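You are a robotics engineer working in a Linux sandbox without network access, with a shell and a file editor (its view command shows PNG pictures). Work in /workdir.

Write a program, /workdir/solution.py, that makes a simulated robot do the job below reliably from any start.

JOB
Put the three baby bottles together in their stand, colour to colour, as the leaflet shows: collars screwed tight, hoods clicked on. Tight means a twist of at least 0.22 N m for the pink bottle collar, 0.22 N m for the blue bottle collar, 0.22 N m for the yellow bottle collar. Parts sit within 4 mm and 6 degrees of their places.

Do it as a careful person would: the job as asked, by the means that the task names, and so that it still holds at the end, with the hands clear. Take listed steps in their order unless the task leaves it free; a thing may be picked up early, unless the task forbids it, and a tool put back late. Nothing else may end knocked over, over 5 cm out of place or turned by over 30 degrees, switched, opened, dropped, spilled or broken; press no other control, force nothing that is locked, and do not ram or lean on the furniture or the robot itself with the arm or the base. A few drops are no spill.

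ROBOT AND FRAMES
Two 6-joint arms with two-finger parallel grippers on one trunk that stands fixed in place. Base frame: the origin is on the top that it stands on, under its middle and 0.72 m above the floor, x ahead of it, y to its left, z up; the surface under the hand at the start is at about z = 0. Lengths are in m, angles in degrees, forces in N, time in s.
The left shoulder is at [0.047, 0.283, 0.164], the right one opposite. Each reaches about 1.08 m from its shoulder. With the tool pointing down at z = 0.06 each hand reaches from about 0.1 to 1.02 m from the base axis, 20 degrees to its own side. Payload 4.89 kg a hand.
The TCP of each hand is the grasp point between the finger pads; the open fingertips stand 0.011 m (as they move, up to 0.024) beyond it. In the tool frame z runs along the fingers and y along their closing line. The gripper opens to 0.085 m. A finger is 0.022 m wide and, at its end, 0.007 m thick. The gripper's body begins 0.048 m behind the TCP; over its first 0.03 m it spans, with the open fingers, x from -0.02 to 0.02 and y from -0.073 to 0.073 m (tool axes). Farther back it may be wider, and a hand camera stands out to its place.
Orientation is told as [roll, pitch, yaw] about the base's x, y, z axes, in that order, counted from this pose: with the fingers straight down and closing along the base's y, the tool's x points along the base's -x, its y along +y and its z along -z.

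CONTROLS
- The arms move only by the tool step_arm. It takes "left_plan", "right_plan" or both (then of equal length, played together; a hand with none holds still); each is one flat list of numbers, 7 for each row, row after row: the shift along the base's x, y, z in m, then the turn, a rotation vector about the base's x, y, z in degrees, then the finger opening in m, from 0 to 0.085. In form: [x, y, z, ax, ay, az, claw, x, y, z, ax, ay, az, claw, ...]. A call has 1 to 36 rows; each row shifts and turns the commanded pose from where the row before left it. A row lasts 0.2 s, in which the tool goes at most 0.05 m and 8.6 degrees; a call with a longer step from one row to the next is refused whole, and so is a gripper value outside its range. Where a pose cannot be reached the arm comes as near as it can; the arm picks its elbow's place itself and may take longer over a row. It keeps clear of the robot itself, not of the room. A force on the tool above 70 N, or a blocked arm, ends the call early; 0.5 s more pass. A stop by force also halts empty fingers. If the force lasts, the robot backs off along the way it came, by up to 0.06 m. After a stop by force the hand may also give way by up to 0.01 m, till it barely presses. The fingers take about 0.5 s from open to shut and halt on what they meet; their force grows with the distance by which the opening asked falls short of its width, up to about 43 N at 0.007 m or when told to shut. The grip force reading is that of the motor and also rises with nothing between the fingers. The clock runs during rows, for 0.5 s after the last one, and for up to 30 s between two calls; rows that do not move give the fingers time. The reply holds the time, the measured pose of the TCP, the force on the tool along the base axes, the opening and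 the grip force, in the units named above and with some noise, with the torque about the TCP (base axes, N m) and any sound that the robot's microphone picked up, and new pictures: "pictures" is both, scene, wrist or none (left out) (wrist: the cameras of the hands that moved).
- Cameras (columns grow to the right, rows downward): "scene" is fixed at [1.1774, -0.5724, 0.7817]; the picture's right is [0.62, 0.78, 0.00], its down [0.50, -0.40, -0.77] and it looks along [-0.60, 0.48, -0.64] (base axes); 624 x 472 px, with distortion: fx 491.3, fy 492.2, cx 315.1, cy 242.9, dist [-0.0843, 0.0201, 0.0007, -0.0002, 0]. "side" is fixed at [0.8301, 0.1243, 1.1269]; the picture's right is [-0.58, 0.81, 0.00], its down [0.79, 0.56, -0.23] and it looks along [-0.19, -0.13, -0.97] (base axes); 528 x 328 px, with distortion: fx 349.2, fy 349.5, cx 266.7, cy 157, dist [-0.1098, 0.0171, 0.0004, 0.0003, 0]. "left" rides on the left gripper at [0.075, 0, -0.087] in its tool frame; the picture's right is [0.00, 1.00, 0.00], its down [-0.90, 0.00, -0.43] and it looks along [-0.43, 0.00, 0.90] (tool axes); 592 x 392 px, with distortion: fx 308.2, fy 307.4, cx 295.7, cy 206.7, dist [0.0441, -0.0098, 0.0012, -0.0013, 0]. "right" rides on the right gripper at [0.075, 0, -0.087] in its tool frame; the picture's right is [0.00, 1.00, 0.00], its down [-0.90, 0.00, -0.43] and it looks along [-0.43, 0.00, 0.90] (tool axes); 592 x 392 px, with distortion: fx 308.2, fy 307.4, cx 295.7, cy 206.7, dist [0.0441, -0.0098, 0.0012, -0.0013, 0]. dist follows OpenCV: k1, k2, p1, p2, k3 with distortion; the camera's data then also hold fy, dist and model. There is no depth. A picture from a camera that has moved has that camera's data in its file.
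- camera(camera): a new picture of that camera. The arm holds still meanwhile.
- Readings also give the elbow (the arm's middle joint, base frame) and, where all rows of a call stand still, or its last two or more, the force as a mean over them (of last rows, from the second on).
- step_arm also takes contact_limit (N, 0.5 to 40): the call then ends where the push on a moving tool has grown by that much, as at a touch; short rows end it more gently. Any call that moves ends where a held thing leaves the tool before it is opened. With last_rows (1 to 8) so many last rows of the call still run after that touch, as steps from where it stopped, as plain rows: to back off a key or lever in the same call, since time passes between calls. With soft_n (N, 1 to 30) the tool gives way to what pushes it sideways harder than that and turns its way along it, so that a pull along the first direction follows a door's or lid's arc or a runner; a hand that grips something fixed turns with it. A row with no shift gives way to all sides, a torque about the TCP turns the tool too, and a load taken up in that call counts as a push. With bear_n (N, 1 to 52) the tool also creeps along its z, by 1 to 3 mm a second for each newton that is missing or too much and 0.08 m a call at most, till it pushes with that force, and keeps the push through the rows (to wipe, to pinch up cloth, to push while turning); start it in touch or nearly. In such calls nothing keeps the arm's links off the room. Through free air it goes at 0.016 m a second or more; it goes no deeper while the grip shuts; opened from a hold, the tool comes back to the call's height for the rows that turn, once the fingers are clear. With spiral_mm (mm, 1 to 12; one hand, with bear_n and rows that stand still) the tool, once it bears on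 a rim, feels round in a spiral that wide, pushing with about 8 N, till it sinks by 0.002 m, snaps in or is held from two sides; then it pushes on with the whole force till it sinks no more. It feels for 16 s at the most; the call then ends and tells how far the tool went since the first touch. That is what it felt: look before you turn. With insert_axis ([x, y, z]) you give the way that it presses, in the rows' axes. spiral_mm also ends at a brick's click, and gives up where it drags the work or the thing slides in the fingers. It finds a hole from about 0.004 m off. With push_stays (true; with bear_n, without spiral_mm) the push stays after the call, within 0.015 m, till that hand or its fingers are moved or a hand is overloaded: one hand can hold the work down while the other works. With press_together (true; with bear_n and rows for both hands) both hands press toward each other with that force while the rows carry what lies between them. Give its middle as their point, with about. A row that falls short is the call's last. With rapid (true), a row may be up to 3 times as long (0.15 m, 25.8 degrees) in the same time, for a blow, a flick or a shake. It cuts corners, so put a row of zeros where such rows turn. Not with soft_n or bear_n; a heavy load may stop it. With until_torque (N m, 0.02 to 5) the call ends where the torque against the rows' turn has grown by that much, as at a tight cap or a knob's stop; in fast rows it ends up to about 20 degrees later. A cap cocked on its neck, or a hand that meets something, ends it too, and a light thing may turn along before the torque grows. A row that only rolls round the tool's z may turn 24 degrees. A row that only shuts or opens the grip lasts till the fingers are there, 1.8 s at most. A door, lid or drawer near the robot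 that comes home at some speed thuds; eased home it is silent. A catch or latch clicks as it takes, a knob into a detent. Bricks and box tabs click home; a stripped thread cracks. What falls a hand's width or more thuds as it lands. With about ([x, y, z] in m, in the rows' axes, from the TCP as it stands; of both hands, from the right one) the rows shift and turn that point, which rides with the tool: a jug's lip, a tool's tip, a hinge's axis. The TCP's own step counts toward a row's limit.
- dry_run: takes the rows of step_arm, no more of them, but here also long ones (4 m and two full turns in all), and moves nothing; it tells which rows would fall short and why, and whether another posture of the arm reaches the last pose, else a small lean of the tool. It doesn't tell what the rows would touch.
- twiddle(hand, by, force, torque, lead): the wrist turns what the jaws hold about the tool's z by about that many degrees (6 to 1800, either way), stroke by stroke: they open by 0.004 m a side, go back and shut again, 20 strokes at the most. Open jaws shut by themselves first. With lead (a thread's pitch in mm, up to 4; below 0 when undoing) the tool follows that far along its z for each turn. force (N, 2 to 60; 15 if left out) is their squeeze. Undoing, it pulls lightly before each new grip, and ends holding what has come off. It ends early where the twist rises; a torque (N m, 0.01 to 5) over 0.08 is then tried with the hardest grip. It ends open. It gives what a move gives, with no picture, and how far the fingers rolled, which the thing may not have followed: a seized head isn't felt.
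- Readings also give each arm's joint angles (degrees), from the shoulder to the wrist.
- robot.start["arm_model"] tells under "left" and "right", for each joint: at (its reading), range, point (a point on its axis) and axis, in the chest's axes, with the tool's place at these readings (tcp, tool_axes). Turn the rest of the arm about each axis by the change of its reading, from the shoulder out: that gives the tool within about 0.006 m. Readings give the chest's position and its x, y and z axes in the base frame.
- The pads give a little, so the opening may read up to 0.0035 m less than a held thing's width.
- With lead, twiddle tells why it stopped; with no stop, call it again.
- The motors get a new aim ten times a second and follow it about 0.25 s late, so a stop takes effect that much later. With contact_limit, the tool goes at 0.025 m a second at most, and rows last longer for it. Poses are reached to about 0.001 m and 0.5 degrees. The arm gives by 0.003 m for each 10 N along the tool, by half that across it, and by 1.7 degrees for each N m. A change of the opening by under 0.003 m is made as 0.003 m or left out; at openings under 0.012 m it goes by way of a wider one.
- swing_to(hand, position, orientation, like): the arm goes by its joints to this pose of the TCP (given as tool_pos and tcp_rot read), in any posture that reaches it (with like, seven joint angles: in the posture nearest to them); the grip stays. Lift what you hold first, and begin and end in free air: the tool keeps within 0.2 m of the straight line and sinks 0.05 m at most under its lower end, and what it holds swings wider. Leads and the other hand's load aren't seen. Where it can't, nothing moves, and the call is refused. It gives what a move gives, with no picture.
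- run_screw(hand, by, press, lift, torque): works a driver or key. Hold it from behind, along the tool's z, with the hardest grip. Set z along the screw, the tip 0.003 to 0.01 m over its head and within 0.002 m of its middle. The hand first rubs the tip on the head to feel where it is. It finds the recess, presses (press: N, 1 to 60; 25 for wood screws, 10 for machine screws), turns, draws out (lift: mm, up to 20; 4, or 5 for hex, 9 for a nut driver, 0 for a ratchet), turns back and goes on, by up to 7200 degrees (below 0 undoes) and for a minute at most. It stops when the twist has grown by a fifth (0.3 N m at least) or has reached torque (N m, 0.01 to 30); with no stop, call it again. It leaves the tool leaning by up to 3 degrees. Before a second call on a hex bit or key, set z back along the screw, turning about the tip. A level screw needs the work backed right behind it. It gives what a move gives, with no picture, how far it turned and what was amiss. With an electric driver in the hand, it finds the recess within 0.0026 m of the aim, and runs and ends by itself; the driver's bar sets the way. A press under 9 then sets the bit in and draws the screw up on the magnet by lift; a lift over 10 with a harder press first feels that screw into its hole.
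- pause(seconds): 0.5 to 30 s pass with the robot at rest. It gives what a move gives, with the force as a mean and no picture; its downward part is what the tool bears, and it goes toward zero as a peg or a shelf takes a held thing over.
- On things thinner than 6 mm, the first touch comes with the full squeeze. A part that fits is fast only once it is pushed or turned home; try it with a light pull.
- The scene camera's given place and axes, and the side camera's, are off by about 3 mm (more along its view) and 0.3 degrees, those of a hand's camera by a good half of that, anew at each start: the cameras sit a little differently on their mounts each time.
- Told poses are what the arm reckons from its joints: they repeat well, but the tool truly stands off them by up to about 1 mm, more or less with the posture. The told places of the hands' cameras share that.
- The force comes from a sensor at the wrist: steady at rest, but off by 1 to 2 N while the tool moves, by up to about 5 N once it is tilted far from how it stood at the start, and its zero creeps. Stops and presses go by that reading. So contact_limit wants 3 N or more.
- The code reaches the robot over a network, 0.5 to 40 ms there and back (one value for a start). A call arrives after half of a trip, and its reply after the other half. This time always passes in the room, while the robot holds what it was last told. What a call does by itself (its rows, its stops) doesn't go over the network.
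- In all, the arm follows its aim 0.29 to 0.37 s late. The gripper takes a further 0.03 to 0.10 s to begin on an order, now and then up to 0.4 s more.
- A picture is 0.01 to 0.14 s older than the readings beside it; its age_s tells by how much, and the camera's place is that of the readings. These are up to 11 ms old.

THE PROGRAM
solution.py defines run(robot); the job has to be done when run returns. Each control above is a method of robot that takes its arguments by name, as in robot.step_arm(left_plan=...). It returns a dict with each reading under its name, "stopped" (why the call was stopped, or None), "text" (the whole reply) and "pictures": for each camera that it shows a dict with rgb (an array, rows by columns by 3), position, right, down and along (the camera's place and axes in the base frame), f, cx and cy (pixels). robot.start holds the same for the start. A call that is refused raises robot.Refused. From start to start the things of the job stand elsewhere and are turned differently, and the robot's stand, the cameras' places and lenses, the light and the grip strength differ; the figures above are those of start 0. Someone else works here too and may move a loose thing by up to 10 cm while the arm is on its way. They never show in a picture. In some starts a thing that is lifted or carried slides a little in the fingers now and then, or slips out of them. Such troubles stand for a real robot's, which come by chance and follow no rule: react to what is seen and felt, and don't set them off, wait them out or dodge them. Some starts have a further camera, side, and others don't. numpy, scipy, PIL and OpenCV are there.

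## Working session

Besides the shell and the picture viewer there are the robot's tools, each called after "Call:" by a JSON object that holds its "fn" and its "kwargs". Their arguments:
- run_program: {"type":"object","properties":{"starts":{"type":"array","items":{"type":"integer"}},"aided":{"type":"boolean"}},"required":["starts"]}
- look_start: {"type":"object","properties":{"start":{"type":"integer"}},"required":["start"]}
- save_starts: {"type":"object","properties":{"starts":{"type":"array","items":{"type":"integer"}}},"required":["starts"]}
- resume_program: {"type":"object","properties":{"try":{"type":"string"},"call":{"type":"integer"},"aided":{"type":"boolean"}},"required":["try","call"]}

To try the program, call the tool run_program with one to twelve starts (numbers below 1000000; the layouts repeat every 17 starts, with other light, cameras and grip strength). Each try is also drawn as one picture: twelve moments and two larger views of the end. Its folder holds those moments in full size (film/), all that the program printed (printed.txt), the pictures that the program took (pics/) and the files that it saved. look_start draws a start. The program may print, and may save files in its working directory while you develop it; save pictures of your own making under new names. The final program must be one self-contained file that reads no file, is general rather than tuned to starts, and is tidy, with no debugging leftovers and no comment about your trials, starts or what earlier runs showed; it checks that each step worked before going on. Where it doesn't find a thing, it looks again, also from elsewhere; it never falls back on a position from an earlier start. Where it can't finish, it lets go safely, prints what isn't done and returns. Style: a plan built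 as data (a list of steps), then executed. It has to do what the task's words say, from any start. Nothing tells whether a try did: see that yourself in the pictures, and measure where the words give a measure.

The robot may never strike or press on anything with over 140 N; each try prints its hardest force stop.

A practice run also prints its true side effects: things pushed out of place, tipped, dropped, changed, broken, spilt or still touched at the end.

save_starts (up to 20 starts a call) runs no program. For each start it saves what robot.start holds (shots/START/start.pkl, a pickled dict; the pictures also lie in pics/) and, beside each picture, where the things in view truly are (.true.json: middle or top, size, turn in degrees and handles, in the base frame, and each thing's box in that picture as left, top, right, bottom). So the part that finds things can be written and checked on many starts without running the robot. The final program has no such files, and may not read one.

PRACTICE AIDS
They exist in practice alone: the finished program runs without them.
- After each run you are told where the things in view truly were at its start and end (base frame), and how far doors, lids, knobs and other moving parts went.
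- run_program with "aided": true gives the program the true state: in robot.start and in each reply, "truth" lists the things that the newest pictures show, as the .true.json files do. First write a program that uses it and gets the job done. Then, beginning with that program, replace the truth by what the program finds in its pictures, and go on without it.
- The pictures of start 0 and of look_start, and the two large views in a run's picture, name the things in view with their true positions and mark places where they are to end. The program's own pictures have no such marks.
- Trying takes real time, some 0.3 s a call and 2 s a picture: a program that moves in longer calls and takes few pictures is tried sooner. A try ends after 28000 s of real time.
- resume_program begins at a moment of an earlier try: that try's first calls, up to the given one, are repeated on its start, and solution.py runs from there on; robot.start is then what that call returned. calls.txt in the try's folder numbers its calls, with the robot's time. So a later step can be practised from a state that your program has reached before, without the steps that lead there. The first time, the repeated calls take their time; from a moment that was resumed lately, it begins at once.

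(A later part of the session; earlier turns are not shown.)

```bash
cd /workdir && cat src/a_head.py src/b_kin.py src/c_shapes.py
```

```text
"""Assemble three baby bottles in their stand, in the order of the leaflet.

The hand cameras survey the table, and known shapes are fitted to the pictures. Every move is
checked against that model of the table. Each part is measured before it is gripped, in the
hand, and again after it has been put in place. Lengths are in metres, angles in degrees.
"""
import itertools
from collections import Counter, namedtuple
from contextlib import suppress
from dataclasses import dataclass, replace
from functools import cached_property

import cv2
import numpy as np
from scipy import ndimage
from scipy.sparse.csgraph import dijkstra
from scipy.spatial.distance import cdist
from scipy.spatial.transform import Rotation

MM = 1e-3
UP = np.array([0.0, 0.0, 1.0])
TOOL_DOWN = np.diag([-1.0, 1.0, -1.0])
COLOURS = ("pink", "blue", "yellow")


class Trouble(Exception):
    """An attempt went wrong; another one may work."""


# ---------------------------------------------------------------------------- geometry

def unit(v):
    return v / np.maximum(np.linalg.norm(v, axis=-1, keepdims=True), 1e-12)


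def dot(a, b):
    return np.sum(a * b, axis=-1)


def norm(v):
    return np.linalg.norm(v, axis=-1)


def turn(rotation_vector):
    return Rotation.from_rotvec(rotation_vector, degrees=True).as_matrix()


def heading(angle):
    """Level unit vector at this angle from the base's x."""
    a = np.radians(angle)
    return np.stack([np.cos(a), np.sin(a), 0 * a], axis=-1)


def angle_between(a, b):
    return np.degrees(np.arctan2(norm(np.cross(a, b)), dot(a, b)))


def shortest_turn(a, b):
    """Smallest rotation that takes direction a to direction b."""
    return turn(unit(np.cross(a, b)) * angle_between(a, b))


def frame_around(axis):
    """Rotation matrix whose third column is the axis."""
    x = unit(np.cross(axis, UP if abs(axis[2]) < 0.9 else [0.0, -1.0, 0.0]))
    return np.column_stack([x, np.cross(axis, x), axis])


def tool_axes(yaw, pitch=0.0):
    """Tool orientation; a negative pitch tips the fingers away from the camera's side."""
    return turn(UP * yaw) @ turn([0.0, pitch, 0.0]) @ TOOL_DOWN


@dataclass
class Box:
    centre: np.ndarray
    axes: np.ndarray
    half: np.ndarray

    def bounds(self):
        return self.centre, norm(self.half)

    def distance(self, points):
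        q = np.abs((points - self.centre) @ self.axes) - self.half
        return norm(np.maximum(q, 0)) + np.minimum(q.max(axis=-1), 0)


@dataclass
class Cylinder:
    foot: np.ndarray
    axis: np.ndarray
    radius: float
    height: float

    def bounds(self):
        return self.foot + self.axis * self.height / 2, np.hypot(self.radius, self.height / 2)

    def distance(self, points):
        offset = points - self.foot
        along = offset @ self.axis
        out = np.sqrt(np.maximum(dot(offset, offset) - along ** 2, 0)) - self.radius
        over = np.abs(along - self.height / 2) - self.height / 2
        return (np.hypot(np.maximum(out, 0), np.maximum(over, 0))
                + np.minimum(np.maximum(out, over), 0))


@dataclass
class Capsule:
    start: np.ndarray
    end: np.ndarray
    radius: float

    def bounds(self):
        return (self.start + self.end) / 2, norm(self.end - self.start) / 2 + self.radius

    def distance(self, points):
        span = self.end - self.start
        share = np.clip(dot(points - self.start, span) / (dot(span, span) + 1e-12), 0, 1)
        return norm(points - self.start - share[..., None] * span) - self.radius


@dataclass
class Spheres:
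    centres: np.ndarray
    radii: np.ndarray

    def bounds(self):
        middle = self.centres.mean(axis=0)
        return middle, np.max(norm(self.centres - middle) + self.radii)

    def distance(self, points):
        return (cdist(points, self.centres) - self.radii).min(axis=1)


@dataclass
class Fence:
    """Upright walls round the place of work."""
    low: np.ndarray
    high: np.ndarray

    def bounds(self):
        return np.zeros(3), np.inf

    def distance(self, points):
        return np.minimum(points[..., :2] - self.low, self.high - points[..., :2]).min(axis=-1)


def clearance(centres, radii, obstacles, floor=0.0, horizon=0.04):
    """Least gap of each set of spheres to the floor and the obstacles, up to the horizon."""
    gap = centres[..., 2] - floor
    radii = np.broadcast_to(radii, gap.shape)
    squares = dot(centres, centres)
    for obstacle in obstacles:
        middle, reach = obstacle.bounds()
        near = squares - 2 * (centres @ middle) + middle @ middle < (radii + reach + horizon) ** 2
        if near.any():
            gap[near] = np.minimum(gap[near], obstacle.distance(centres[near]))
    return np.minimum((gap - radii).min(axis=-1), horizon)


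# ---------------------------------------------------------------------------- the robot's shape

FULL_OPEN = 0.085
CAMERA_AT = np.array([0.075, 0.0, -0.087])
MAST = (Cylinder(np.array([-0.01, 0.0, 0.0]), UP, 0.06, 0.15),
        Capsule(np.array([-0.01, 0.0, 0.1]), np.array([-0.01, 0.0, 1.0]), 0.04))


def fingertip(width):
    """How far the fingertips stand beyond the TCP at this opening."""
    return 0.0105 + np.sqrt(0.0571 ** 2 - (width / 2 - 0.0049) ** 2) - 0.043


def finger_shapes(width, side):
    """Points on one finger, and spheres along its linkage, as rows of x, y, z, radius."""
    inner, tip = width / 2, fingertip(width)
    pad = [(x, y, tip - back, 0) for back in (0, 0.009, 0.018, 0.028, 0.0375)
           for x in (-0.011, 0, 0.011) for y in (inner, inner + 0.0075)]
    pad += [(x, inner + 0.0135, tip - back, 0) for back in (0.005, 0.016, 0.027, 0.0375)
            for x in (-0.009, 0, 0.009)]
    elbow = (0.056 + 0.07 * width, -0.058 - 0.25 * width)
    chain = np.array([(inner + 0.009, tip - 0.046), (inner + 0.024, tip - 0.046), elbow,
                      (0.035, -0.08)])
    path = np.vstack([np.linspace(a, b, n, endpoint=False)
                      for a, b, n in zip(chain, chain[1:], (1, 5, 2))])
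    links = [(x, y, z, 0.009) for y, z in path for x in (-0.007, 0.007)]
    links += [(x, y, z, 0.007) for y, z in np.linspace(chain[0], (0.015, -0.06), 4)[1:]
              for x in (-0.012, 0.012)]
    return np.array(pad) * [1, side, 1, 1], np.array(links) * [1, side, 1, 1]


def hand_spheres(width):
    """The whole hand in the tool frame, as rows of x, y, z, radius."""
    palm = [(x, y, -0.055, 0.008) for x in (-0.01, 0.01) for y in (-0.014, 0, 0.014)]
    palm += [(0, y, z, 0.017) for y in (-0.024, 0, 0.024) for z in (-0.07, -0.09)]
    collar = [(*(0.027 * heading(a)[:2]), -0.109, 0.014) for a in range(0, 360, 45)]
    camera = [(0.079, 0, -0.096, 0.025), (0.05, 0, -0.113, 0.012),
              (-0.04, 0, -0.088, 0.021), (-0.04, 0, -0.105, 0.021)]
    fingers = [shape for side in (-1, 1) for shape in finger_shapes(width, side)]
    return np.vstack(fingers + [palm, collar, camera])


class Chain:
    """Kinematics of one arm, elbow up. A posture is: heading, lean of the upper arm, bend of
    the elbow, dip of the wrist, swing of the tool and its spin. Postures may be stacked."""

    LOW = np.array([-150.0, -55.0, 12.0, -95.0, 16.0, -171.0])
    HIGH = np.array([150.0, 100.0, 158.0, 130.0, 164.0, 171.0])
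    SPHERES_PER_LINK = (8, 22, 4, 14, 5, 5, 6)

    def __init__(self, model, chest):
        point = np.array(model["point"]) + chest
        across = np.array(model["axis"][1])
        offset = (point - point[0]) @ across
        flat = point - offset[:, None] * across
        tool_z = np.array(model["axis"][6])
        tcp = np.array(model["tcp"]) + chest
        self.base = point[0]
        self.shoulder_offset, self.wrist_offset = offset[1], offset[5]
        self.upper, self.fore = norm(flat[3] - flat[1]), norm(flat[4] - flat[3])
        self.wrist = abs((tcp - point[5]) @ np.array(model["axis"][5]))
        self.hand = abs((tcp - point[5]) @ tool_z)

    def solve(self, position, axes):
        """Postures for tool poses; rows of NaN where a pose is out of reach."""
        tool_x, tool_z = axes[..., 0], axes[..., 2]
        centre = position - self.hand * tool_z - self.base
        with np.errstate(invalid="ignore"):
            head = np.degrees(np.arctan2(centre[..., 1], centre[..., 0])
                              - np.arcsin(self.wrist_offset / norm(centre[..., :2])))
            ahead, across = heading(head), heading(head + 90)
            link = unit(np.cross(tool_z, across))
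            out = dot(centre - self.wrist * link, ahead)
            high = (centre - self.wrist * link)[..., 2]
            bend = np.arccos((out ** 2 + high ** 2 - self.upper ** 2 - self.fore ** 2)
                             / (2 * self.upper * self.fore))
        lean = np.arctan2(out, high) - np.arctan2(self.fore * np.sin(bend),
                                                  self.upper + self.fore * np.cos(bend))
        dip = np.arctan2(-link[..., 2], dot(link, ahead))
        spin = np.arctan2(-dot(tool_x, np.cross(tool_z, link)), -dot(tool_x, link))
        return np.stack([head, np.degrees(lean), np.degrees(bend), np.degrees(dip),
                         angle_between(tool_z, across), np.degrees(spin)], axis=-1)

    def slack(self, posture):
        """Degrees left to the nearest joint limit; negative beyond it or out of reach."""
        pitch = posture[..., 1] + posture[..., 2] - posture[..., 3]
        slack = np.minimum(np.minimum(posture - self.LOW, self.HIGH - posture).min(axis=-1),
                           np.minimum(pitch + 55, 260 - pitch))
        return np.nan_to_num(slack, nan=-1.0)

    def frames(self, posture):
        """The tool's position and axes, and the links as capsules."""
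        head, lean, bend, dip, swing, spin = np.moveaxis(np.radians(posture)[..., None], -2, 0)
        ahead, across = heading(posture[..., 0]), heading(posture[..., 0] + 90)
        elbow = self.base + self.upper * (np.sin(lean) * ahead + np.cos(lean) * UP)
        first = elbow + self.fore * (np.sin(lean + bend) * ahead + np.cos(lean + bend) * UP)
        link = np.cos(dip) * ahead - np.sin(dip) * UP
        second = first + self.wrist_offset * across
        third = second + self.wrist * link
        z = np.cos(swing) * across + np.sin(swing) * np.cross(across, link)
        x = -np.cos(spin) * link - np.sin(spin) * np.cross(z, link)
        side = self.shoulder_offset * across
        links = (Capsule(self.base + 0 * side, self.base + 1.15 * side, 0.06),
                 Capsule(self.base + side, elbow + side, 0.05),
                 Capsule(elbow + 1.15 * side, elbow, 0.064),
                 Capsule(elbow, first, 0.046),
                 Capsule(first - 0.15 * side, second, 0.048),
                 Capsule(second - 0.02 * link, third, 0.048),
                 Capsule(third - 0.02 * z, third + (self.hand - 0.128) * z, 0.044))
        return third + self.hand * z, np.stack([x, np.cross(z, x), z], axis=-1), links

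    def pedestal(self):
        return Cylinder(self.base * [1, 1, 0], UP, 0.078, 0.23)

    def link_spheres(self, links, which):
        links, counts = links[which], self.SPHERES_PER_LINK[which]
        centres = [np.linspace(link.start, link.end, count, axis=-2)
                   for link, count in zip(links, counts)]
        return np.concatenate(centres, axis=-2), np.repeat([link.radius for link in links], counts)

    def upper_clearance(self, links, obstacles):
        """The upper arm's place is known so well that its gap counts several times over."""
        return 4 * (clearance(*self.link_spheres(links, slice(2)), obstacles) - 0.002)

    def clearance(self, posture, spheres, obstacles, floor=0.0):
        """Least gap of the arm, with these spheres on its tool, to the room and to itself."""
        position, axes, links = self.frames(posture)
        hand = position[:, None] + spheres[:, :3] @ np.swapaxes(axes, 1, 2)
        gap = np.min([clearance(hand, spheres[:, 3], [*obstacles, self.pedestal()], floor),
                      clearance(*self.link_spheres(links, slice(2, None)), obstacles, floor),
                      self.upper_clearance(links, obstacles)], axis=0)
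        bulky = spheres[:, 3] > 0.0085
        for link in links[:2] + links[3:5]:
            own = Capsule(link.start[:, None], link.end[:, None], link.radius)
            gap = np.minimum(gap, (own.distance(hand[:, bulky]) - spheres[bulky, 3]).min(axis=1))
        return gap



# ---------------------------------------------------------------------------- the things

# Convex pieces that show one tint together; or the two rims of a band, of which the near side shows.
Outline = namedtuple("Outline", "tint pieces band", defaults=[False])
Grip = namedtuple("Grip", "height depth width opening squeeze penalty")


def round_piece(*profile, centre=(0, 0), step=10.0):
    """Points of a convex solid of revolution, from heights and radii in mm."""
    ring = heading(np.arange(0, 360, step))
    return MM * np.vstack([radius * ring + [*centre, height] for height, radius in profile])


def block_piece(xs, ys, zs):
    return MM * np.array(list(itertools.product(xs, ys, zs)), float)


@dataclass(eq=False)
class Shape:
    """What is known of one kind of thing. Its origin is the middle of its foot."""
    name: str
    outlines: list              # the tint "own" stands for the thing's colour
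    solids: list                # cylinders (from, to, radius) or blocks (ranges), in mm
    grips: tuple = ()           # with which it can be put in place
    spare_grips: tuple = ()     # with which it can only be fetched or held
    lies_at: float = 90.0       # tilt of a part that lies on its side
    seat: float = 0.0           # height of the foot when assembled
    hover: float = 0.0          # height of the foot from which it is lowered

    @property
    def height(self):
        return MM * max(solid[1] for solid in self.solids)

    @cached_property
    def points(self):
        return np.vstack([piece for outline in self.outlines for piece in outline.pieces])

    @cached_property
    def middle(self):
        return (self.points.min(axis=0) + self.points.max(axis=0)) / 2


def grips(heights, depth, width, squeeze=0, penalty=0.0):
    """In mm: heights on the part (of the pads' lowest point; for spare grips, of their middle),
    how deep it lies between the pads, its width there, and the opening asked for to hold it.
    Each grip comes with a wide opening, and with a narrow one for tight places."""
    return tuple(Grip(*(MM * np.array([height, depth, width, width + play, squeeze])),
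                      penalty + extra + 0.3 * rank)
                 for rank, height in enumerate(heights) for play, extra in ((18, 0), (8, 1.5)))


BOTTLE = Shape("bottle",
               [Outline("pale", [round_piece((0, 21), (4, 24.5), (70, 24.7), (83, 16.5)),
                                 round_piece((82, 16.5), (98, 16.5))]),
                Outline("own", [round_piece((rim, 25.3), step=5) for rim in (57.5, 69)], True)],
               [(0, 76, 25), (76, 98, 17)],
               grips((46, 28), 10, 50) + grips((85,), 6, 33, penalty=1.0), grips((38, 20), 10, 50),
               seat=0.005, hover=0.037)
VENT = Shape("vent",
             [Outline("teal", [round_piece((0, 3.5), (55, 3.5)),
                               round_piece((55, 10), (57, 11.8), (63, 12.3)),
                               round_piece((63, 16.5), (66, 16.5)),
                               round_piece((66, 5.3), (78, 5.3), (79, 4.3))])],
             [(0, 54, 4), (54, 63, 12.5), (63, 66, 16.5), (66, 79, 5.5)],
             grips((67.2,), 6, 11), grips((40, 28, 16), 3, 7), lies_at=79, seat=0.039, hover=0.115)
TEAT = Shape("teat",
             [Outline("amber", [round_piece((0, 16.5), (3, 16.5)),
                                round_piece((3, 12.7), (12, 12.7), (22, 5)),
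                                round_piece((20, 5), (30, 5.3), (33, 3))])],
             [(0, 3, 16.5), (3, 17, 12.7), (17, 33, 5.3)],
             grips((5,), 6, 25, squeeze=20), grips((1.5,), 5, 33, squeeze=27), lies_at=112, seat=0.106, hover=0.132)
COLLAR = Shape("collar",
               [Outline("own", [round_piece((0, 23.5), (1, 24.3), (11, 24.3)),
                                round_piece((11, 21.5), (17, 21.5), (19, 20))]),
                Outline("dark", [round_piece((18.5, 13.3))])],
               [(0, 11, 24.5), (11, 19, 21.5)],
               grips((2.5,), 6, 48.5) + grips((12,), 5, 43, penalty=2.0), grips((6,), 6, 48.5),
               seat=0.0975, hover=0.148)
HOOD = Shape("hood",
             [Outline("own", [round_piece((0, 24.8), (6.5, 24.8), (39, 23.2), (42, 21))]),
              Outline("own", [round_piece((rim, 24.8), step=5) for rim in (0, 6.5)], True)],
             [(0, 42, 25)],
             grips((12,), 8, 48, squeeze=43), grips((16,), 8, 48, squeeze=43),
             seat=0.105, hover=0.148)
ON_HOOD = Grip(HOOD.height, 0.0, 0.02, 0.02, 0.02, 0.0)     # the fingertips on top of a hood
THREAD = 0.005          # how far a collar sinks as it is screwed on


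def raised(shape, tint):
    """The first outline and the solids of a part, as they lie on an assembled bottle."""
    rise = shape.seat - BOTTLE.seat - THREAD * (shape is COLLAR)
    return (Outline(tint, [piece + rise * UP for piece in shape.outlines[0].pieces]),
            [(low + rise / MM, high + rise / MM, radius) for low, high, radius in shape.solids])


CLOSED = Shape("closed bottle",
               [Outline("pale", BOTTLE.outlines[0].pieces[:1]), BOTTLE.outlines[1],
                raised(COLLAR, "own")[0], Outline("amber", raised(TEAT, "")[0].pieces[1:])],
               BOTTLE.solids + raised(COLLAR, "")[1] + raised(TEAT, "")[1][1:],
               grips((90,), 6, 48.5) + grips((46,), 10, 50, penalty=0.5), BOTTLE.spare_grips,
               seat=BOTTLE.seat, hover=BOTTLE.hover)

SOCKETS = {"pink": (-85, 6), "blue": (0, 6), "yellow": (85, 6)}
STAND = Shape("stand",
              [Outline("pale", [block_piece((-127.5, 127.5), (-42.5, 42.5), (0, 22))]),
               Outline("dark", [round_piece((22, 26.3), centre=c) for c in SOCKETS.values()]),
               *(Outline(colour, [block_piece((x - 18, x + 18), (-38, -26), (22,))])
                 for colour, (x, _) in SOCKETS.items())],
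              [((-127.5, 127.5), (-42.5, 42.5), (0, 22))])
LEAFLET_LEAN = 58.0
LEAFLET = Shape("leaflet", [Outline("pale", [block_piece((-210, 210), (0, 297), (0,))])],
                [((-212, 212), (0, 299), (-6, 1)), ((-200, 200), (0, 120), (-110, 0))])
BOARD = Shape("board", [Outline("light", [block_piece((-139, 139), (-121, 121), (10,))])],
              [((-141, 141), (-123, 123), (-10, 10))])
POST = Shape("post", [Outline("dark", [round_piece((34, 4.5))])], [(0, 34, 11.5)])


@dataclass(eq=False)
class Thing:
    shape: Shape
    colour: str
    position: np.ndarray
    axes: np.ndarray
    support: float = 0.0        # how much of its outline the last pictures showed

    def __str__(self):
        return f"{self.colour or ''} {self.shape.name}".strip()

    @property
    def axis(self):
        return self.axes[:, 2]

    @property
    def centre(self):
        return self.place(self.shape.middle)

    @property
    def lowest(self):
        return self.place(self.shape.points)[:, 2].min()

    @property
    def tilt(self):
        return angle_between(self.axis, UP)

    def place(self, points):
        return self.position + points @ self.axes.T

    def outlines(self):
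        """In the base frame. A hole looks dark only close over the table."""
        return [Outline(self.colour if tint == "own" else tint, [*map(self.place, pieces)], band)
                for tint, pieces, band in self.shape.outlines
                if tint != "dark" or self.position[2] < 0.05]

    def carried(self, position, axes):
        """A copy of a thing that is given in a frame with this pose."""
        return replace(self, position=position + axes @ self.position, axes=axes @ self.axes)

    def seen_from(self, position, axes):
        """A copy that is given in a frame with this pose."""
        return self.carried(-position @ axes, axes.T)

    def become(self, fitted):
        self.position, self.axes, self.support = fitted.position, fitted.axes, fitted.support

    def moved(self, shift, rotation=np.eye(3)):
        """A copy, turned about its centre and shifted."""
        centre = self.centre
        return replace(self, position=centre + shift + rotation @ (self.position - centre),
                       axes=rotation @ self.axes)

    def obstacles(self):
        solids = [MM * np.array(solid) for solid in self.shape.solids]
        return [Box(self.place(s.mean(axis=1)), self.axes, np.ptp(s, axis=1) / 2) if s.ndim == 2
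                else Cylinder(self.position + s[0] * self.axis, self.axis, s[2], s[1] - s[0])
                for s in solids]

    def spheres(self):
        """A round part as rows of x, y, z, radius."""
        rows = []
        for low, high, radius in MM * np.array(self.shape.solids):
            size = min(radius, max((high - low) / 2, 0.003))
            ring = (radius - size) * heading(np.arange(0, 360, 30.0 if radius > size else 360))
            for height in np.linspace(low + size, high - size, int((high - low) / size)):
                rows += [(*point, 1.05 * size) for point in self.place(ring + height * UP)]
        return np.array(rows)
```

```bash
cd /workdir && cat src/d_vision.py src/e_arm.py
```

```text
# ---------------------------------------------------------------------------- pictures

# A tint is a stretch in the plane of log(red / green), log(green / blue): its weak end, its
# strong end, and its breadth.
TINTS = {"wood": ((0.22, 0.28), (0.33, 0.47), 0.0), "pale": ((0.1, 0.1), (-0.03, -0.03), 0.0),
         "pink": ((0.48, -0.1), (1.15, -0.1), 0.14), "blue": ((-0.16, -0.2), (-0.9, -0.6), 0.02),
         "yellow": ((0.19, 0.62), (0.28, 1.7), 0.0), "teal": ((-0.45, 0.16), (-1.2, 0.2), 0.14),
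         "amber": ((0.45, 0.95), (0.58, 2.3), 0.0)}
TABLE_CHROMA = np.array([0.24, 0.31])
TABLE = np.array([[-0.1, -0.69], [0.9, 0.69]])      # where things are sought
RAY_STEPS = 0.004 * np.arange(1, 13)[:, None] ** 1.35
Edges = namedtuple("Edges", "points normals offsets strength likeness span blur")


def chroma(rgb):
    logs = np.log(rgb + 8)
    return logs[..., :2] - logs[..., 1:]


def unlikeness(rgb, tint, weakest=0.0):
    """How far colours are from a tint, leaving out this share of its weak end."""
    if tint in ("dark", "light"):
        return (0.6 if tint == "dark" else -1.0) * np.log(rgb.min(axis=-1) + 20)
    weak, strong = np.array(TINTS[tint][:2], np.float32)
    offset, span = chroma(rgb) - weak, strong - weak
    share = np.clip(offset @ span / (span @ span), weakest, 1)
    return np.maximum(norm(offset - share[..., None] * span) - TINTS[tint][2], 0)


class View:
    """One picture, with the pixels that the robot covers masked."""

    def __init__(self, picture, mount):
        self.mount = mount      # shift and turn from the camera's told pose to its true one
        self.told_position = np.array(picture["position"])
        self.told_axes = Rotation.from_matrix(
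            np.column_stack([picture["right"], picture["down"], picture["along"]])).as_matrix()
        self.focal = np.array([picture["f"], picture.get("fy", picture["f"])])
        self.middle = np.array([picture["cx"], picture["cy"]])
        self.distortion = picture.get("dist", np.zeros(5))
        self.rgb = self.balanced(cv2.GaussianBlur(picture["rgb"].astype(np.float32), (0, 0), 0.6))
        self.hidden_from = np.full(self.rgb.shape[:2], np.inf, np.float32)      # a depth
        self.screens = []       # boxes that hide what lies behind them
        self.follow_mount()

    @staticmethod
    def balanced(rgb):
        """Take out the colour cast, going by the wood of the table."""
        seen, wood = chroma(rgb[::4, ::4]).reshape(-1, 2), TABLE_CHROMA
        for radius in (0.14, 0.1, 0.07):
            near = seen[norm(seen - wood) < radius]
            if len(near) > 0.05 * len(seen):
                wood = np.median(near, axis=0)
        red, blue = wood - TABLE_CHROMA
        return (rgb + 8) * np.exp([-red, 0, blue]).astype(np.float32) - 7.99

    def follow_mount(self):
        self.position = self.told_position + self.told_axes @ self.mount[:3]
        self.axes = self.told_axes @ turn(self.mount[3:])

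    def local(self, points):
        return (points - self.position) @ self.axes

    def project(self, points):
        local = self.local(points)
        x, y = np.moveaxis(local[..., :2] / np.maximum(local[..., 2:], 0.005), -1, 0)
        k1, k2, p1, p2, k3 = self.distortion
        r = np.minimum(x * x + y * y, 2.0)
        gain = 1 + r * (k1 + r * (k2 + r * k3)) + 2 * (p1 * np.clip(y, -2, 2)
                                                       + p2 * np.clip(x, -2, 2))
        return np.stack([x * gain + p2 * r, y * gain + p1 * r], -1) * self.focal + self.middle

    def hide(self, points, radii=0.0):
        """Mask what lies behind the convex hull of these points or spheres."""
        depth = self.local(points)[:, 2]
        radii = np.broadcast_to(radii, depth.shape)
        ahead = depth > radii + 0.008
        if ahead.any():
            ring = heading(np.arange(0, 360, 30.0))
            rays = unit(points[ahead] - self.position)
            across = unit(np.cross(rays, self.axes[:, 1]))
            rims = points[ahead, None] + radii[ahead, None, None] * 1.05 * (
                ring[:, :1] * across[:, None] + ring[:, 1:2] * np.cross(rays, across)[:, None])
            hull = cv2.convexHull(self.project(rims).reshape(-1, 2).round().astype(np.int32))
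            mask = cv2.fillConvexPoly(np.zeros(self.hidden_from.shape, np.uint8), hull, 1)
            np.minimum(self.hidden_from, np.min(depth - radii), out=self.hidden_from,
                       where=cv2.polylines(mask, [hull], True, 1, 4) > 0)

    def sees(self, points, pixels):
        height, width = self.hidden_from.shape
        column, row = np.moveaxis(pixels.round().astype(int), -1, 0)
        seen = (column > 1) & (column < width - 2) & (row > 1) & (row < height - 2)
        seen[seen] = self.hidden_from[row[seen], column[seen]] > self.local(points[seen])[:, 2]
        for screen in self.screens:
            eye = (self.position - screen.centre) @ screen.axes
            ends = (points - screen.centre) @ screen.axes
            share = eye[2] / (eye[2] - ends[..., 2] + 1e-9)
            through = eye[:2] + share[..., None] * (ends[..., :2] - eye[:2])
            seen &= ~((share > 0) & (share < 0.93) & (np.abs(through) < screen.half[:2]).all(-1))
        return seen

    def sample(self, pixels, image=None):
        return cv2.remap(self.rgb if image is None else image, pixels.astype(np.float32), None,
                         cv2.INTER_LINEAR, borderMode=cv2.BORDER_REPLICATE)

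    def evidence(self):
        """For each tint, how surely each pixel shows it."""
        weights = np.exp(-(np.array([unlikeness(self.rgb, tint) for tint in TINTS]) / 0.12) ** 2)
        brightness = self.rgb.max(axis=-1)
        shares = dict(zip(TINTS, weights / (weights.sum(axis=0) + 1e-4)
                          * np.clip(brightness / 25 - 1, 0, 1)))
        wood, patch = shares["wood"] + 1e-3, (41, 41)
        relative = brightness * cv2.blur(wood, patch) / cv2.blur(wood * (brightness + 1), patch)
        return {**shares, "dark": np.clip(2.2 - 3 * relative, 0, 1),
                "light": wood * np.clip(5 * (relative - 1), -1, 1)}

    def flatten(self, points):
        """Places in a picture without distortion."""
        local = self.local(points)
        return self.focal * local[..., :2] / np.maximum(local[..., 2:], 0.02)

    def hull(self, piece):
        """The corners of a convex piece's outline, in space and in the picture, and its sides."""
        flat = self.flatten(piece)
        order = cv2.convexHull(flat.astype(np.float32), returnPoints=False)[:, 0]
        order = np.append(order, order[0])
        sides = np.diff(flat[order], axis=0)
        return piece[order], flat[order[:-1]], norm(sides), unit(sides[:, ::-1] * [1, -1])

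    def trace_piece(self, piece):
        corners, _, lengths, outward = self.hull(piece)
        marks = np.append(0, np.cumsum(lengths))
        along = np.arange(0, marks[-1], max(2.5, marks[-1] / 150))
        side = np.searchsorted(marks, along, side="right") - 1
        share = ((along - marks[side]) / lengths[side])[:, None]
        return corners[side] + share * (corners[side + 1] - corners[side]), outward[side]

    def trace_band(self, rims):
        facing = dot(unit(rims - rims.mean(axis=1, keepdims=True)), unit(self.position - rims))
        flat = self.flatten(rims)
        normals = unit(np.roll(flat, 1, axis=1) - np.roll(flat, -1, axis=1))[..., ::-1] * [1, -1]
        widths = dot(normals, flat - flat[::-1])
        shows = (facing > 0.05) & (np.abs(widths) > 2)
        return rims[shows], (normals * np.sign(widths)[..., None])[shows]

    def trace(self, outline, alike=()):
        """Points along an outline, with their normals in the picture. It does not show against
        its own pieces, or against others that are alike in tint."""
        if outline.band:
            points, normals = self.trace_band(np.array(outline.pieces))
        else:
            points, normals = map(np.vstack, zip(*map(self.trace_piece, outline.pieces)))
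            alike = [*outline.pieces, *alike]
        beyond = self.flatten(points) + 1.5 * normals
        shows = np.full(len(points), self.local(np.vstack(outline.pieces))[:, 2].min() > 0.02)
        for _, corners, _, outward in map(self.hull, alike):
            shows &= (beyond @ outward.T > dot(corners, outward)).any(axis=1)
        return points[shows], normals[shows]

    def edges(self, outline, reach, solids, alike):
        """For the points of an outline that these solids do not hide: how many pixels farther
        out the edge of its tint lies, within this reach (m), and how distinct that edge is."""
        points, normals = self.trace(outline, alike)
        pixels = self.project(points)
        seen = self.sees(points, pixels)
        if solids and seen.any():
            rays = points[:, None] + RAY_STEPS * unit(self.position - points)[:, None]
            seen &= clearance(rays, 0.0, solids, floor=-1.0, horizon=0.0) > -0.001
        if seen.sum() < 4:
            return None
        points, normals, pixels = points[seen], normals[seen], pixels[seen]
        scale = self.focal[0] / np.median(self.local(points)[:, 2])
        span = int(np.clip(reach * scale, 2, 24))
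        steps = np.arange(-span - 3, span + 4)
        rgb = self.sample(pixels[:, None] + steps[:, None] * normals[:, None])
        unlike = unlikeness(rgb, outline.tint, weakest=0.35)
        contrast = np.clip((unlike[:, 4:] - unlike[:, :-4]) / 0.2, 0, 1)
        slope = norm(rgb[:, 3:-1] - rgb[:, 1:-3])
        merit = contrast * np.sqrt(slope) * np.exp(-0.5 * (steps[2:-2] / (span + 1)) ** 2)
        rows, best = np.arange(len(points)), 1 + merit[:, 1:-1].argmax(axis=1)
        before, peak, after = ((contrast * slope)[rows, best + k] for k in (-1, 0, 1))
        nudge = 0.5 * (after - before) / np.maximum(2 * peak - before - after, 1e-3)
        likeness = (np.clip(2 - unlikeness(rgb[rows, best], outline.tint) / 0.14, 0, 1)
                    if outline.tint in TINTS else np.ones(len(rows)))
        return Edges(points, normals, steps[2 + best] + np.clip(nudge, -1, 1),
                     contrast[rows, best], likeness, span, max(MM * scale, 1.0))


class Volume:
    """The tints that several views agree on, in a grid of points over the table."""

    def __init__(self, views, step, levels, low=TABLE[0], high=TABLE[1]):
        self.step, self.levels, self.low = step, np.asarray(levels), np.asarray(low)
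        grid = np.stack(np.meshgrid(*(np.arange(a, b, step) for a, b in zip(low, high)), [0],
                                    indexing="ij"), axis=-1)[:, :, 0].astype(np.float32)
        self.counts = np.zeros((len(levels), *grid.shape[:2]), np.float32)
        self.shares = {tint: self.counts.copy() for tint in (*TINTS, "dark", "light")}
        for view in views:
            evidence = view.evidence()
            for level, height in enumerate(levels):
                points = grid + height * UP
                pixels = view.project(points)
                seen = view.sees(points, pixels)
                self.counts[level] += seen
                for tint, image in evidence.items():
                    self.shares[tint][level] += seen * view.sample(pixels, image)
        for share in self.shares.values():
            share /= self.counts + 0.5

    def on_table(self, place):
        """Whether this place was seen more than once, and with wood all round it."""
        ring = place[:2] + 0.055 * heading(np.arange(0, 360, 15.0))[:, :2]
        cells = np.clip(np.round((ring - self.low) / self.step).astype(int), 0,
                        np.array(self.counts.shape[1:]) - 1)
        return (self.shares["wood"][0][tuple(cells.T)].mean() > 0.36
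                and self.counts[0][tuple(cells.T)].mean() > 1.3)

    def score(self, marks):
        """How well marks (tint, weight, points) fit when shifted to each place of the grid."""
        total = np.zeros(self.counts.shape[1:], np.float32)
        rows, columns = total.shape
        for tint, weight, points in marks:
            levels = np.abs(points[:, 2:] - self.levels).argmin(axis=1)
            for level, (i, j) in zip(levels, np.round(points[:, :2] / self.step).astype(int)):
                total[max(-i, 0):rows - max(i, 0), max(-j, 0):columns - max(j, 0)] += (
                    self.shares[tint][level, max(i, 0):rows + min(i, 0),
                                      max(j, 0):columns + min(j, 0)] * (weight / len(points)))
        return total

    def search(self, things, marks_of, apart, least):
        """Good places for any of these poses of a thing, best first."""
        scores = np.array([self.score(marks_of(thing)) for thing in things])
        best = scores.max(axis=0)
        peaks = np.argwhere((best == ndimage.maximum_filter(best, int(2 * apart / self.step) + 1))
                            & (best > least))
        peaks = sorted(peaks, key=lambda peak: -best[tuple(peak)])[:30]
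        return [replace(things[scores[:, i, j].argmax()], support=best[i, j])
                .moved([*(self.low + self.step * np.array([i, j])), 0]) for i, j in peaks]


# ---------------------------------------------------------------------------- fitting shapes

# How far a pose may be from its guess: along, then about, the three axes of a frame.
Leeway = namedtuple("Leeway", "spread frame", defaults=[np.eye(3)])
FREE = Leeway((0.03, 0.03, 0.012, 25, 25, 25))
LEVEL = Leeway((0.03, 0.03, 0.0003, 0.1, 0.1, 15))
STACKED = Leeway((0.002, 0.002, 0.0003, 0.1, 0.1, 0.1))
LEANING = Leeway((0.03, 0.03, 0.002, 0.5, 0.5, 15))
MOUNT_SPREAD = np.array([0.003, 0.003, 0.003, 0.3, 0.3, 0.3])
VIEW_SPREAD = 0.0007
NARROW = (0.008, 0.006, 0.004, 0.002, 0.0015)       # how far edges are sought, round by round
WIDE = (0.015, 0.011, 0.008, 0.006, 0.004, 0.003, 0.002, 0.0015)


def pose_error(thing, guess, frame):
    spin = Rotation.from_matrix(thing.axes @ guess.axes.T).as_rotvec(degrees=True)
    return np.append((thing.centre - guess.centre) @ frame, spin @ frame)


def edge_slopes(view, edges, centre, frame):
    """How the edges' offsets change with a thing's shift and turn, and with the view's mount."""
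    local = view.local(edges.points)
    pull = edges.normals * view.focal / local[:, 2:]
    pull = np.column_stack([pull, -dot(pull, local[:, :2]) / local[:, 2]])
    push = pull @ view.axes.T
    pose = np.hstack([push @ frame, np.radians(np.cross(edges.points - centre, push)) @ frame])
    return pose, push, -np.hstack([pull, np.radians(np.cross(local, pull))])


def support_of(hits, outlines):
    """The share of points that lie on an edge; each of a thing's outlines has to show."""
    counts = np.bincount(outlines)
    shares = (np.bincount(outlines, hits) + 1) / (counts + 2)
    return np.prod(shares ** (counts / max(len(hits), 1))) * len(hits) / (len(hits) + 8)


def fit(guesses, leeways, views, reaches=NARROW, among=(), calibrate=False):
    """Move things till their outlines lie on the edges in the views. They may hide each other,
    or be hidden by the things they are among. Each view may be off by a little of its own;
< truncated lines 281-304 >
...ads, *np.broadcast_arrays(*edges[2:], t, o)))
        if not columns:
            return [replace(thing, support=0.0) for thing in guesses]
        slopes, gaps, strength, likeness, spans, blur, owners, outlines = map(np.concatenate,
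                                                                              zip(*columns))
        errors = np.concatenate([*(pose_error(thing, guess, leeway.frame) for thing, guess, leeway
                                   in zip(things, guesses, leeways)), shifts.ravel(),
                                 views[0].mount * calibrate])
        change = np.zeros(size)
        for tolerance in (0.6, 0.4, 0.25, 0.25):
            misfit = (gaps - slopes @ change) / np.maximum(tolerance * spans, 0.7)
            trust = strength * (0.3 + 0.7 * likeness) / (blur * (1 + misfit ** 2)) ** 2
            change = np.linalg.solve(slopes.T @ (trust[:, None] * slopes) + np.eye(size),
                                     slopes.T @ (trust * gaps) - errors / spreads)
        hits = strength * likeness * np.exp(-0.5 * ((gaps - slopes @ change) / blur) ** 2)
        change *= spreads
        things = [replace(thing.moved(leeway.frame @ step[:3], turn(leeway.frame @ step[3:])),
                          support=support_of(hits[owners == t], outlines[owners == t]))
                  for t, (thing, leeway, step)
                  in enumerate(zip(things, leeways, change[:first_view].reshape(-1, 6)))]
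        shifts += change[first_view:-6].reshape(-1, 3)
        if calibrate:
            views[0].mount += change[-6:]
            for view in views:
                view.follow_mount()
    return things


def refit(thing, views, leeway=FREE, **options):
    return fit([thing], [leeway], views, **options)[0]


def settle(thing, views, leeway=FREE, **options):
    """Refit a thing, but change its tilt only where the pictures clearly call for that."""
    steady = refit(thing, views, leeway._replace(spread=(*leeway.spread[:3], 0.1, 0.1, 0.1)),
                   **options)
    tilted = refit(thing, views, leeway, **options)
    return tilted if tilted.support > steady.support + 0.06 else steady

# ---------------------------------------------------------------------------- moving an arm

CRUISE = 0.115          # away from its ends a way keeps above all that can stand on the table
MARGIN = 0.015          # least gap to obstacles on the way
APPROACH = 0.06         # the hand comes and goes this far along its fingers
JOINT_COST = np.array([1.0, 1.0, 0.7, 0.5, 0.5, 0.35])
JOINT_REACH = np.radians([0.9, 0.8, 0.6, 0.35, 0.3, 0.12])
AIM = np.array([-0.24, 0.0, 0.97])     # a line of sight that passes well clear of the fingers


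class Arm:
    """One arm: its last readings, what it holds, and its moves."""

    def __init__(self, robot, side, things):
        self.robot, self.side, self.things = robot, side, things
        self.chain = Chain(robot.start["arm_model"][side], np.array(robot.start["chest position"]))
        self.other = None
        self.home = self.open_ground = None
        self.mount = np.zeros(6)
        self.opening = FULL_OPEN
        self.held = self.grip = None        # the part, in the tool's frame, and the grip on it
        self.claims = []        # postures that it is about to take
        self.random = np.random.default_rng(0)
        self.read(robot.start)

    def read(self, reply):
        def reading(name):
            return np.array(reply[f"{self.side}_{name}"])

        self.position = reading("tool_pos")
        self.axes = (Rotation.from_euler("xyz", reading("tcp_rot"), degrees=True).as_matrix()
                     @ TOOL_DOWN)
        self.force, self.torque = reading("ft_force"), reading("wrist_torque")
        self.width = float(np.clip(reading("gripper_width"), 0, FULL_OPEN))
        self.posture = self.chain.solve(self.position, self.axes)

    def load(self):
        """What it holds, in the base frame."""
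        return self.held.carried(self.position, self.axes)

    def spheres(self):
        hand = hand_spheres(self.width)
        return hand if self.held is None else np.vstack([hand, self.held.spheres()])

    def body(self, posture=None, spheres=None):
        """This arm as obstacles for the other one."""
        position, axes, links = self.chain.frames(self.posture if posture is None else posture)
        spheres = self.spheres() if spheres is None else spheres
        return [*links, self.chain.pedestal(),
                Spheres(position + spheres[:, :3] @ axes.T, spheres[:, 3])]

    def fixtures(self, without=()):
        """All that stands still; the room beyond the work is unknown, and is fenced off."""
        places = np.reshape([thing.centre[:2] for thing in self.things], (-1, 2))
        fence = Fence(np.vstack([places - 0.14, [-0.26, -0.64]]).min(axis=0),
                      np.vstack([places + 0.14, [0.98, 0.64]]).max(axis=0))
        return [fence, *MAST, *(solid for thing in self.things if thing not in without
                                for solid in thing.obstacles())]

    def obstacles(self, without=()):
        return self.fixtures(without) + [solid for posture in (None, *self.other.claims)
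                                         for solid in self.other.body(posture)]

    def gaps(self, postures, spheres, obstacles, floor=0.0):
        """Clearance of each posture; -1 where it is out of reach."""
        gaps = np.full(postures.shape[:-1], -1.0)
        valid = self.chain.slack(postures) > 0
        valid[valid] = self.open_ground[self.ground_cells(postures[valid])]
        if valid.any():
            gaps[valid] = self.chain.clearance(postures[valid], spheres, obstacles, floor)
        return gaps

    def ground_cells(self, postures):
        return tuple(np.round((postures[..., :2] - Chain.LOW[:2]) / 2).astype(int).T)

    def settle_in(self):
        """Work out which headings and leans the upper arm can get to, and a place to rest."""
        grid = np.stack(np.meshgrid(*map(np.arange, Chain.LOW[:2], Chain.HIGH[:2] + 2, (2, 2)),
                                    90, 0, 90, 0, indexing="ij"), axis=-1)[:, :, 0, 0, 0, 0]
        gaps = self.chain.upper_clearance(self.chain.frames(grid)[2], self.fixtures())
        here = self.ground_cells(self.posture)
        regions, _ = ndimage.label(gaps > min(MARGIN, gaps[here] - 0.001))
        self.open_ground = regions == regions[here]
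        outward = np.sign(self.chain.base[1])
        homes = np.array([[outward * head, lean, 65 - lean, 0, 90, 0]
                          for head in (40, 25, 10, -5, -20) for lean in (-30, -15, -45, 0)])
        aside = [solid for thing in self.things if thing.shape is LEAFLET for way in (-1, 1)
                 for solid in thing.moved(way * 0.04 * thing.axes[:, 0]).obstacles()]
        gaps = self.gaps(homes, self.spheres(), self.fixtures() + aside)
        self.home = homes[np.argmax(np.minimum(gaps, MARGIN + 0.005))]

    # ---- rows

    def run(self, steps, still=0, **options):
        """Play steps of shift and turn; returns the last reply."""
        steps = np.vstack([np.reshape(steps, (-1, 6)), np.zeros((still, 6))])
        rows = np.column_stack([steps, np.full(len(steps), self.opening)])
        for first in range(0, len(rows), 36):
            reply = self.robot.step_arm(
                **{f"{self.side}_plan": rows[first:first + 36].ravel().tolist()}, **options)
            self.read(reply)
            self.other.read(reply)
            if reply["stopped"]:
                break
        return reply

    def shift(self, shift=(0, 0, 0), spin=(0, 0, 0), pace=0.03, spin_pace=7.0, **options):
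        """Move by this much, in a straight line and in rows of at most the pace."""
        count = int(max(norm(np.array(shift)) / pace, norm(np.array(spin)) / spin_pace)) + 1
        return self.run(np.tile(np.append(shift, spin) / count, (count, 1)), **options)

    def move(self, position, axes, **options):
        spin = Rotation.from_matrix(axes @ self.axes.T).as_rotvec(degrees=True)
        return self.shift(position - self.position, spin, **options)

    def go(self, position, axes, **options):
        """A move that nothing should stop."""
        if stopped := self.move(position, axes, **options)["stopped"]:
            raise Trouble(f"the {self.side} hand was stopped: {stopped}")

    def back_off(self):
        self.shift(-APPROACH * self.axes[:, 2], pace=0.015)

    def set_opening(self, opening):
        self.opening = opening
        return self.run([], still=2)

    def pose_for(self, held, part):
        """The tool's pose, nearest to the present one, in which it has the part like this."""
        axes = shortest_turn(self.axes @ held.axis, part.axis) @ self.axes
        return part.position - axes @ held.position, axes

    # ---- ways through the room

    def route(self, goal):
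        """Postures to pass on a free way to the goal, or None."""
        spheres, obstacles = self.spheres(), self.obstacles()
        ends = np.array([self.posture, goal])
        places, frames, _ = self.chain.frames(ends)
        end_gaps = self.chain.clearance(ends, spheres, obstacles)

        def free(a, b):
            postures = np.linspace(a, b, int(np.abs(a - b) @ JOINT_REACH / 0.02) + 2)
            away = norm(self.chain.frames(postures)[0][:, None, :2] - places[:, :2]).min(axis=1)
            floor = np.clip(1.5 * (away[:, None] - 0.04), 0, CRUISE)
            gone = np.abs(postures[:, None] - ends) @ JOINT_REACH
            needed = np.minimum(MARGIN, (end_gaps - 0.002 + 0.02 * gone).min(axis=1))
            return (self.chain.clearance(postures, spheres, obstacles, floor) >= needed).all()

        if free(*ends):
            return ends
        lifted = [self.chain.solve(place + lift * UP - back * frame[:, 2]
                                   - inward * unit(place - self.chain.base), frame)
                  for place, frame in zip(places, frames) for lift in (0, 0.08, 0.16, 0.26)
                  for back, inward in ((0, 0), (0.08, 0), (0, 0.1))]
        spots = self.random.uniform([0.1, -0.55, 0.28], [0.7, 0.55, 0.6], (120, 3))
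        wrists = self.random.uniform([-180, -35], [180, 35], (120, 2))
        extra = np.vstack([lifted, self.chain.solve(spots, np.array([tool_axes(*w)
                                                                     for w in wrists]))])
        extra = np.vstack([extra, *(np.hstack([extra[:24, :3], np.tile(end[3:], (24, 1))])
                                    for end in ends)])
        nodes = np.vstack([ends, extra[self.gaps(extra, spheres, obstacles) > MARGIN]])
        costs = cdist(nodes * JOINT_COST, nodes * JOINT_COST) + 5
        checked = set()
        for _ in range(300):
            lengths, before = dijkstra(costs, indices=1, return_predecessors=True)
            if np.isinf(lengths[0]):
                break
            way = [0]
            while way[-1] != 1:
                way.append(before[way[-1]])
            for a, b in zip(way, way[1:]):
                if (a, b) not in checked and not free(nodes[a], nodes[b]):
                    costs[a, b] = costs[b, a] = np.inf
                    break
                checked.add((a, b))
            else:
                return nodes[way]
        return None

    def follow(self, way):
        steps = []
        for a, b in zip(way, way[1:]):
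            for count in itertools.count(2):
                places, frames, _ = self.chain.frames(np.linspace(a, b, count))
                shifts = np.diff(places, axis=0)
                spins = Rotation.from_matrix(frames[1:] @ np.swapaxes(frames[:-1], 1, 2)) \
                    .as_rotvec(degrees=True)
                if norm(shifts).max() < 0.045 and norm(spins).max() < 8.3:
                    break
            steps.append(np.hstack([shifts, spins]))
        reply = self.run(np.vstack(steps), still=1)
        if reply["stopped"] or norm(self.position - places[-1]) > 0.006:
            raise Trouble(f"the {self.side} arm did not arrive: {reply['stopped']}")

    def travel(self, *goals):
        """Go to the first of these postures to which there is a way."""
        for goal in goals:
            way = self.route(goal)
            if way is not None:
                return self.follow(way)
        raise Trouble(f"the {self.side} arm finds no free way")

    def park(self):
        if np.abs(self.posture - self.home).max() > 2:
            self.travel(self.home)

    # ---- looking

    def view(self, picture, mount):
        view = View(picture, mount)
        view.screens = [thing.obstacles()[0] for thing in self.things if thing.shape is LEAFLET]
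        for arm in (self, self.other):
            *links, pedestal, _ = arm.body()
            for link in links[:-1 if mount is arm.mount else None]:
                view.hide(np.linspace(link.start, link.end, 8), link.radius)
            view.hide(np.linspace(pedestal.foot, pedestal.foot + 0.15 * UP, 3), pedestal.radius)
            shapes = [shape for side in (-1, 1) for shape in finger_shapes(arm.width, side)]
            bulk = hand_spheres(arm.width)[sum(map(len, shapes)):]
            for shape in shapes + ([] if mount is arm.mount else [bulk[:-4], *bulk[-4:, None]]):
                view.hide(arm.position + shape[:, :3] @ arm.axes.T, shape[:, 3])
        return view

    def picture(self):
        return self.view(self.robot.camera(camera=self.side)["pictures"][self.side], self.mount)

    def lookouts(self, target, distance, tilt, unlike=(), without=()):
        """Postures, best first, from which the camera sees the target from about this distance
        and tilt from the vertical, and from other sides than the given views."""
        frames = np.array([tool_axes(yaw, pitch) for yaw in range(0, 360, 15)
                           for pitch in (-50, -35, -20, -5, 14, 30, 45, 60, 75)] * 3)
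        distances = distance * np.repeat([1, 1.2, 1.45], len(frames) // 3)
        sights = frames @ unit(AIM)
        eyes = target - distances[:, None] * sights
        postures = self.chain.solve(eyes - frames @ CAMERA_AT, frames)
        costs = (norm((postures - self.posture) * JOINT_COST) + 400 * (distances / distance - 1)
                 + 4 * np.abs(angle_between(sights, -UP) - tilt))
        for view in unlike:
            apart = angle_between(sights, unit(target - view.position))
            costs += 6 * np.maximum(min(1.5 * tilt, 60) - apart, 0)
        lines = np.linspace(eyes, target - 0.04 * sights, 12, axis=1)
        screens = self.fixtures(without) + self.other.body(spheres=hand_spheres(self.other.width))
        good = ((self.gaps(postures, self.spheres(), self.obstacles(), CRUISE - MARGIN)
                 > MARGIN + 0.005) & (clearance(lines, 0.0, screens) > 0.015))
        return postures[good][np.argsort(costs[good])], np.sort(costs[good])

    def look(self, *where, **how):
        self.travel(*self.lookouts(*where, **how)[0][:4])
        return self.picture()
```

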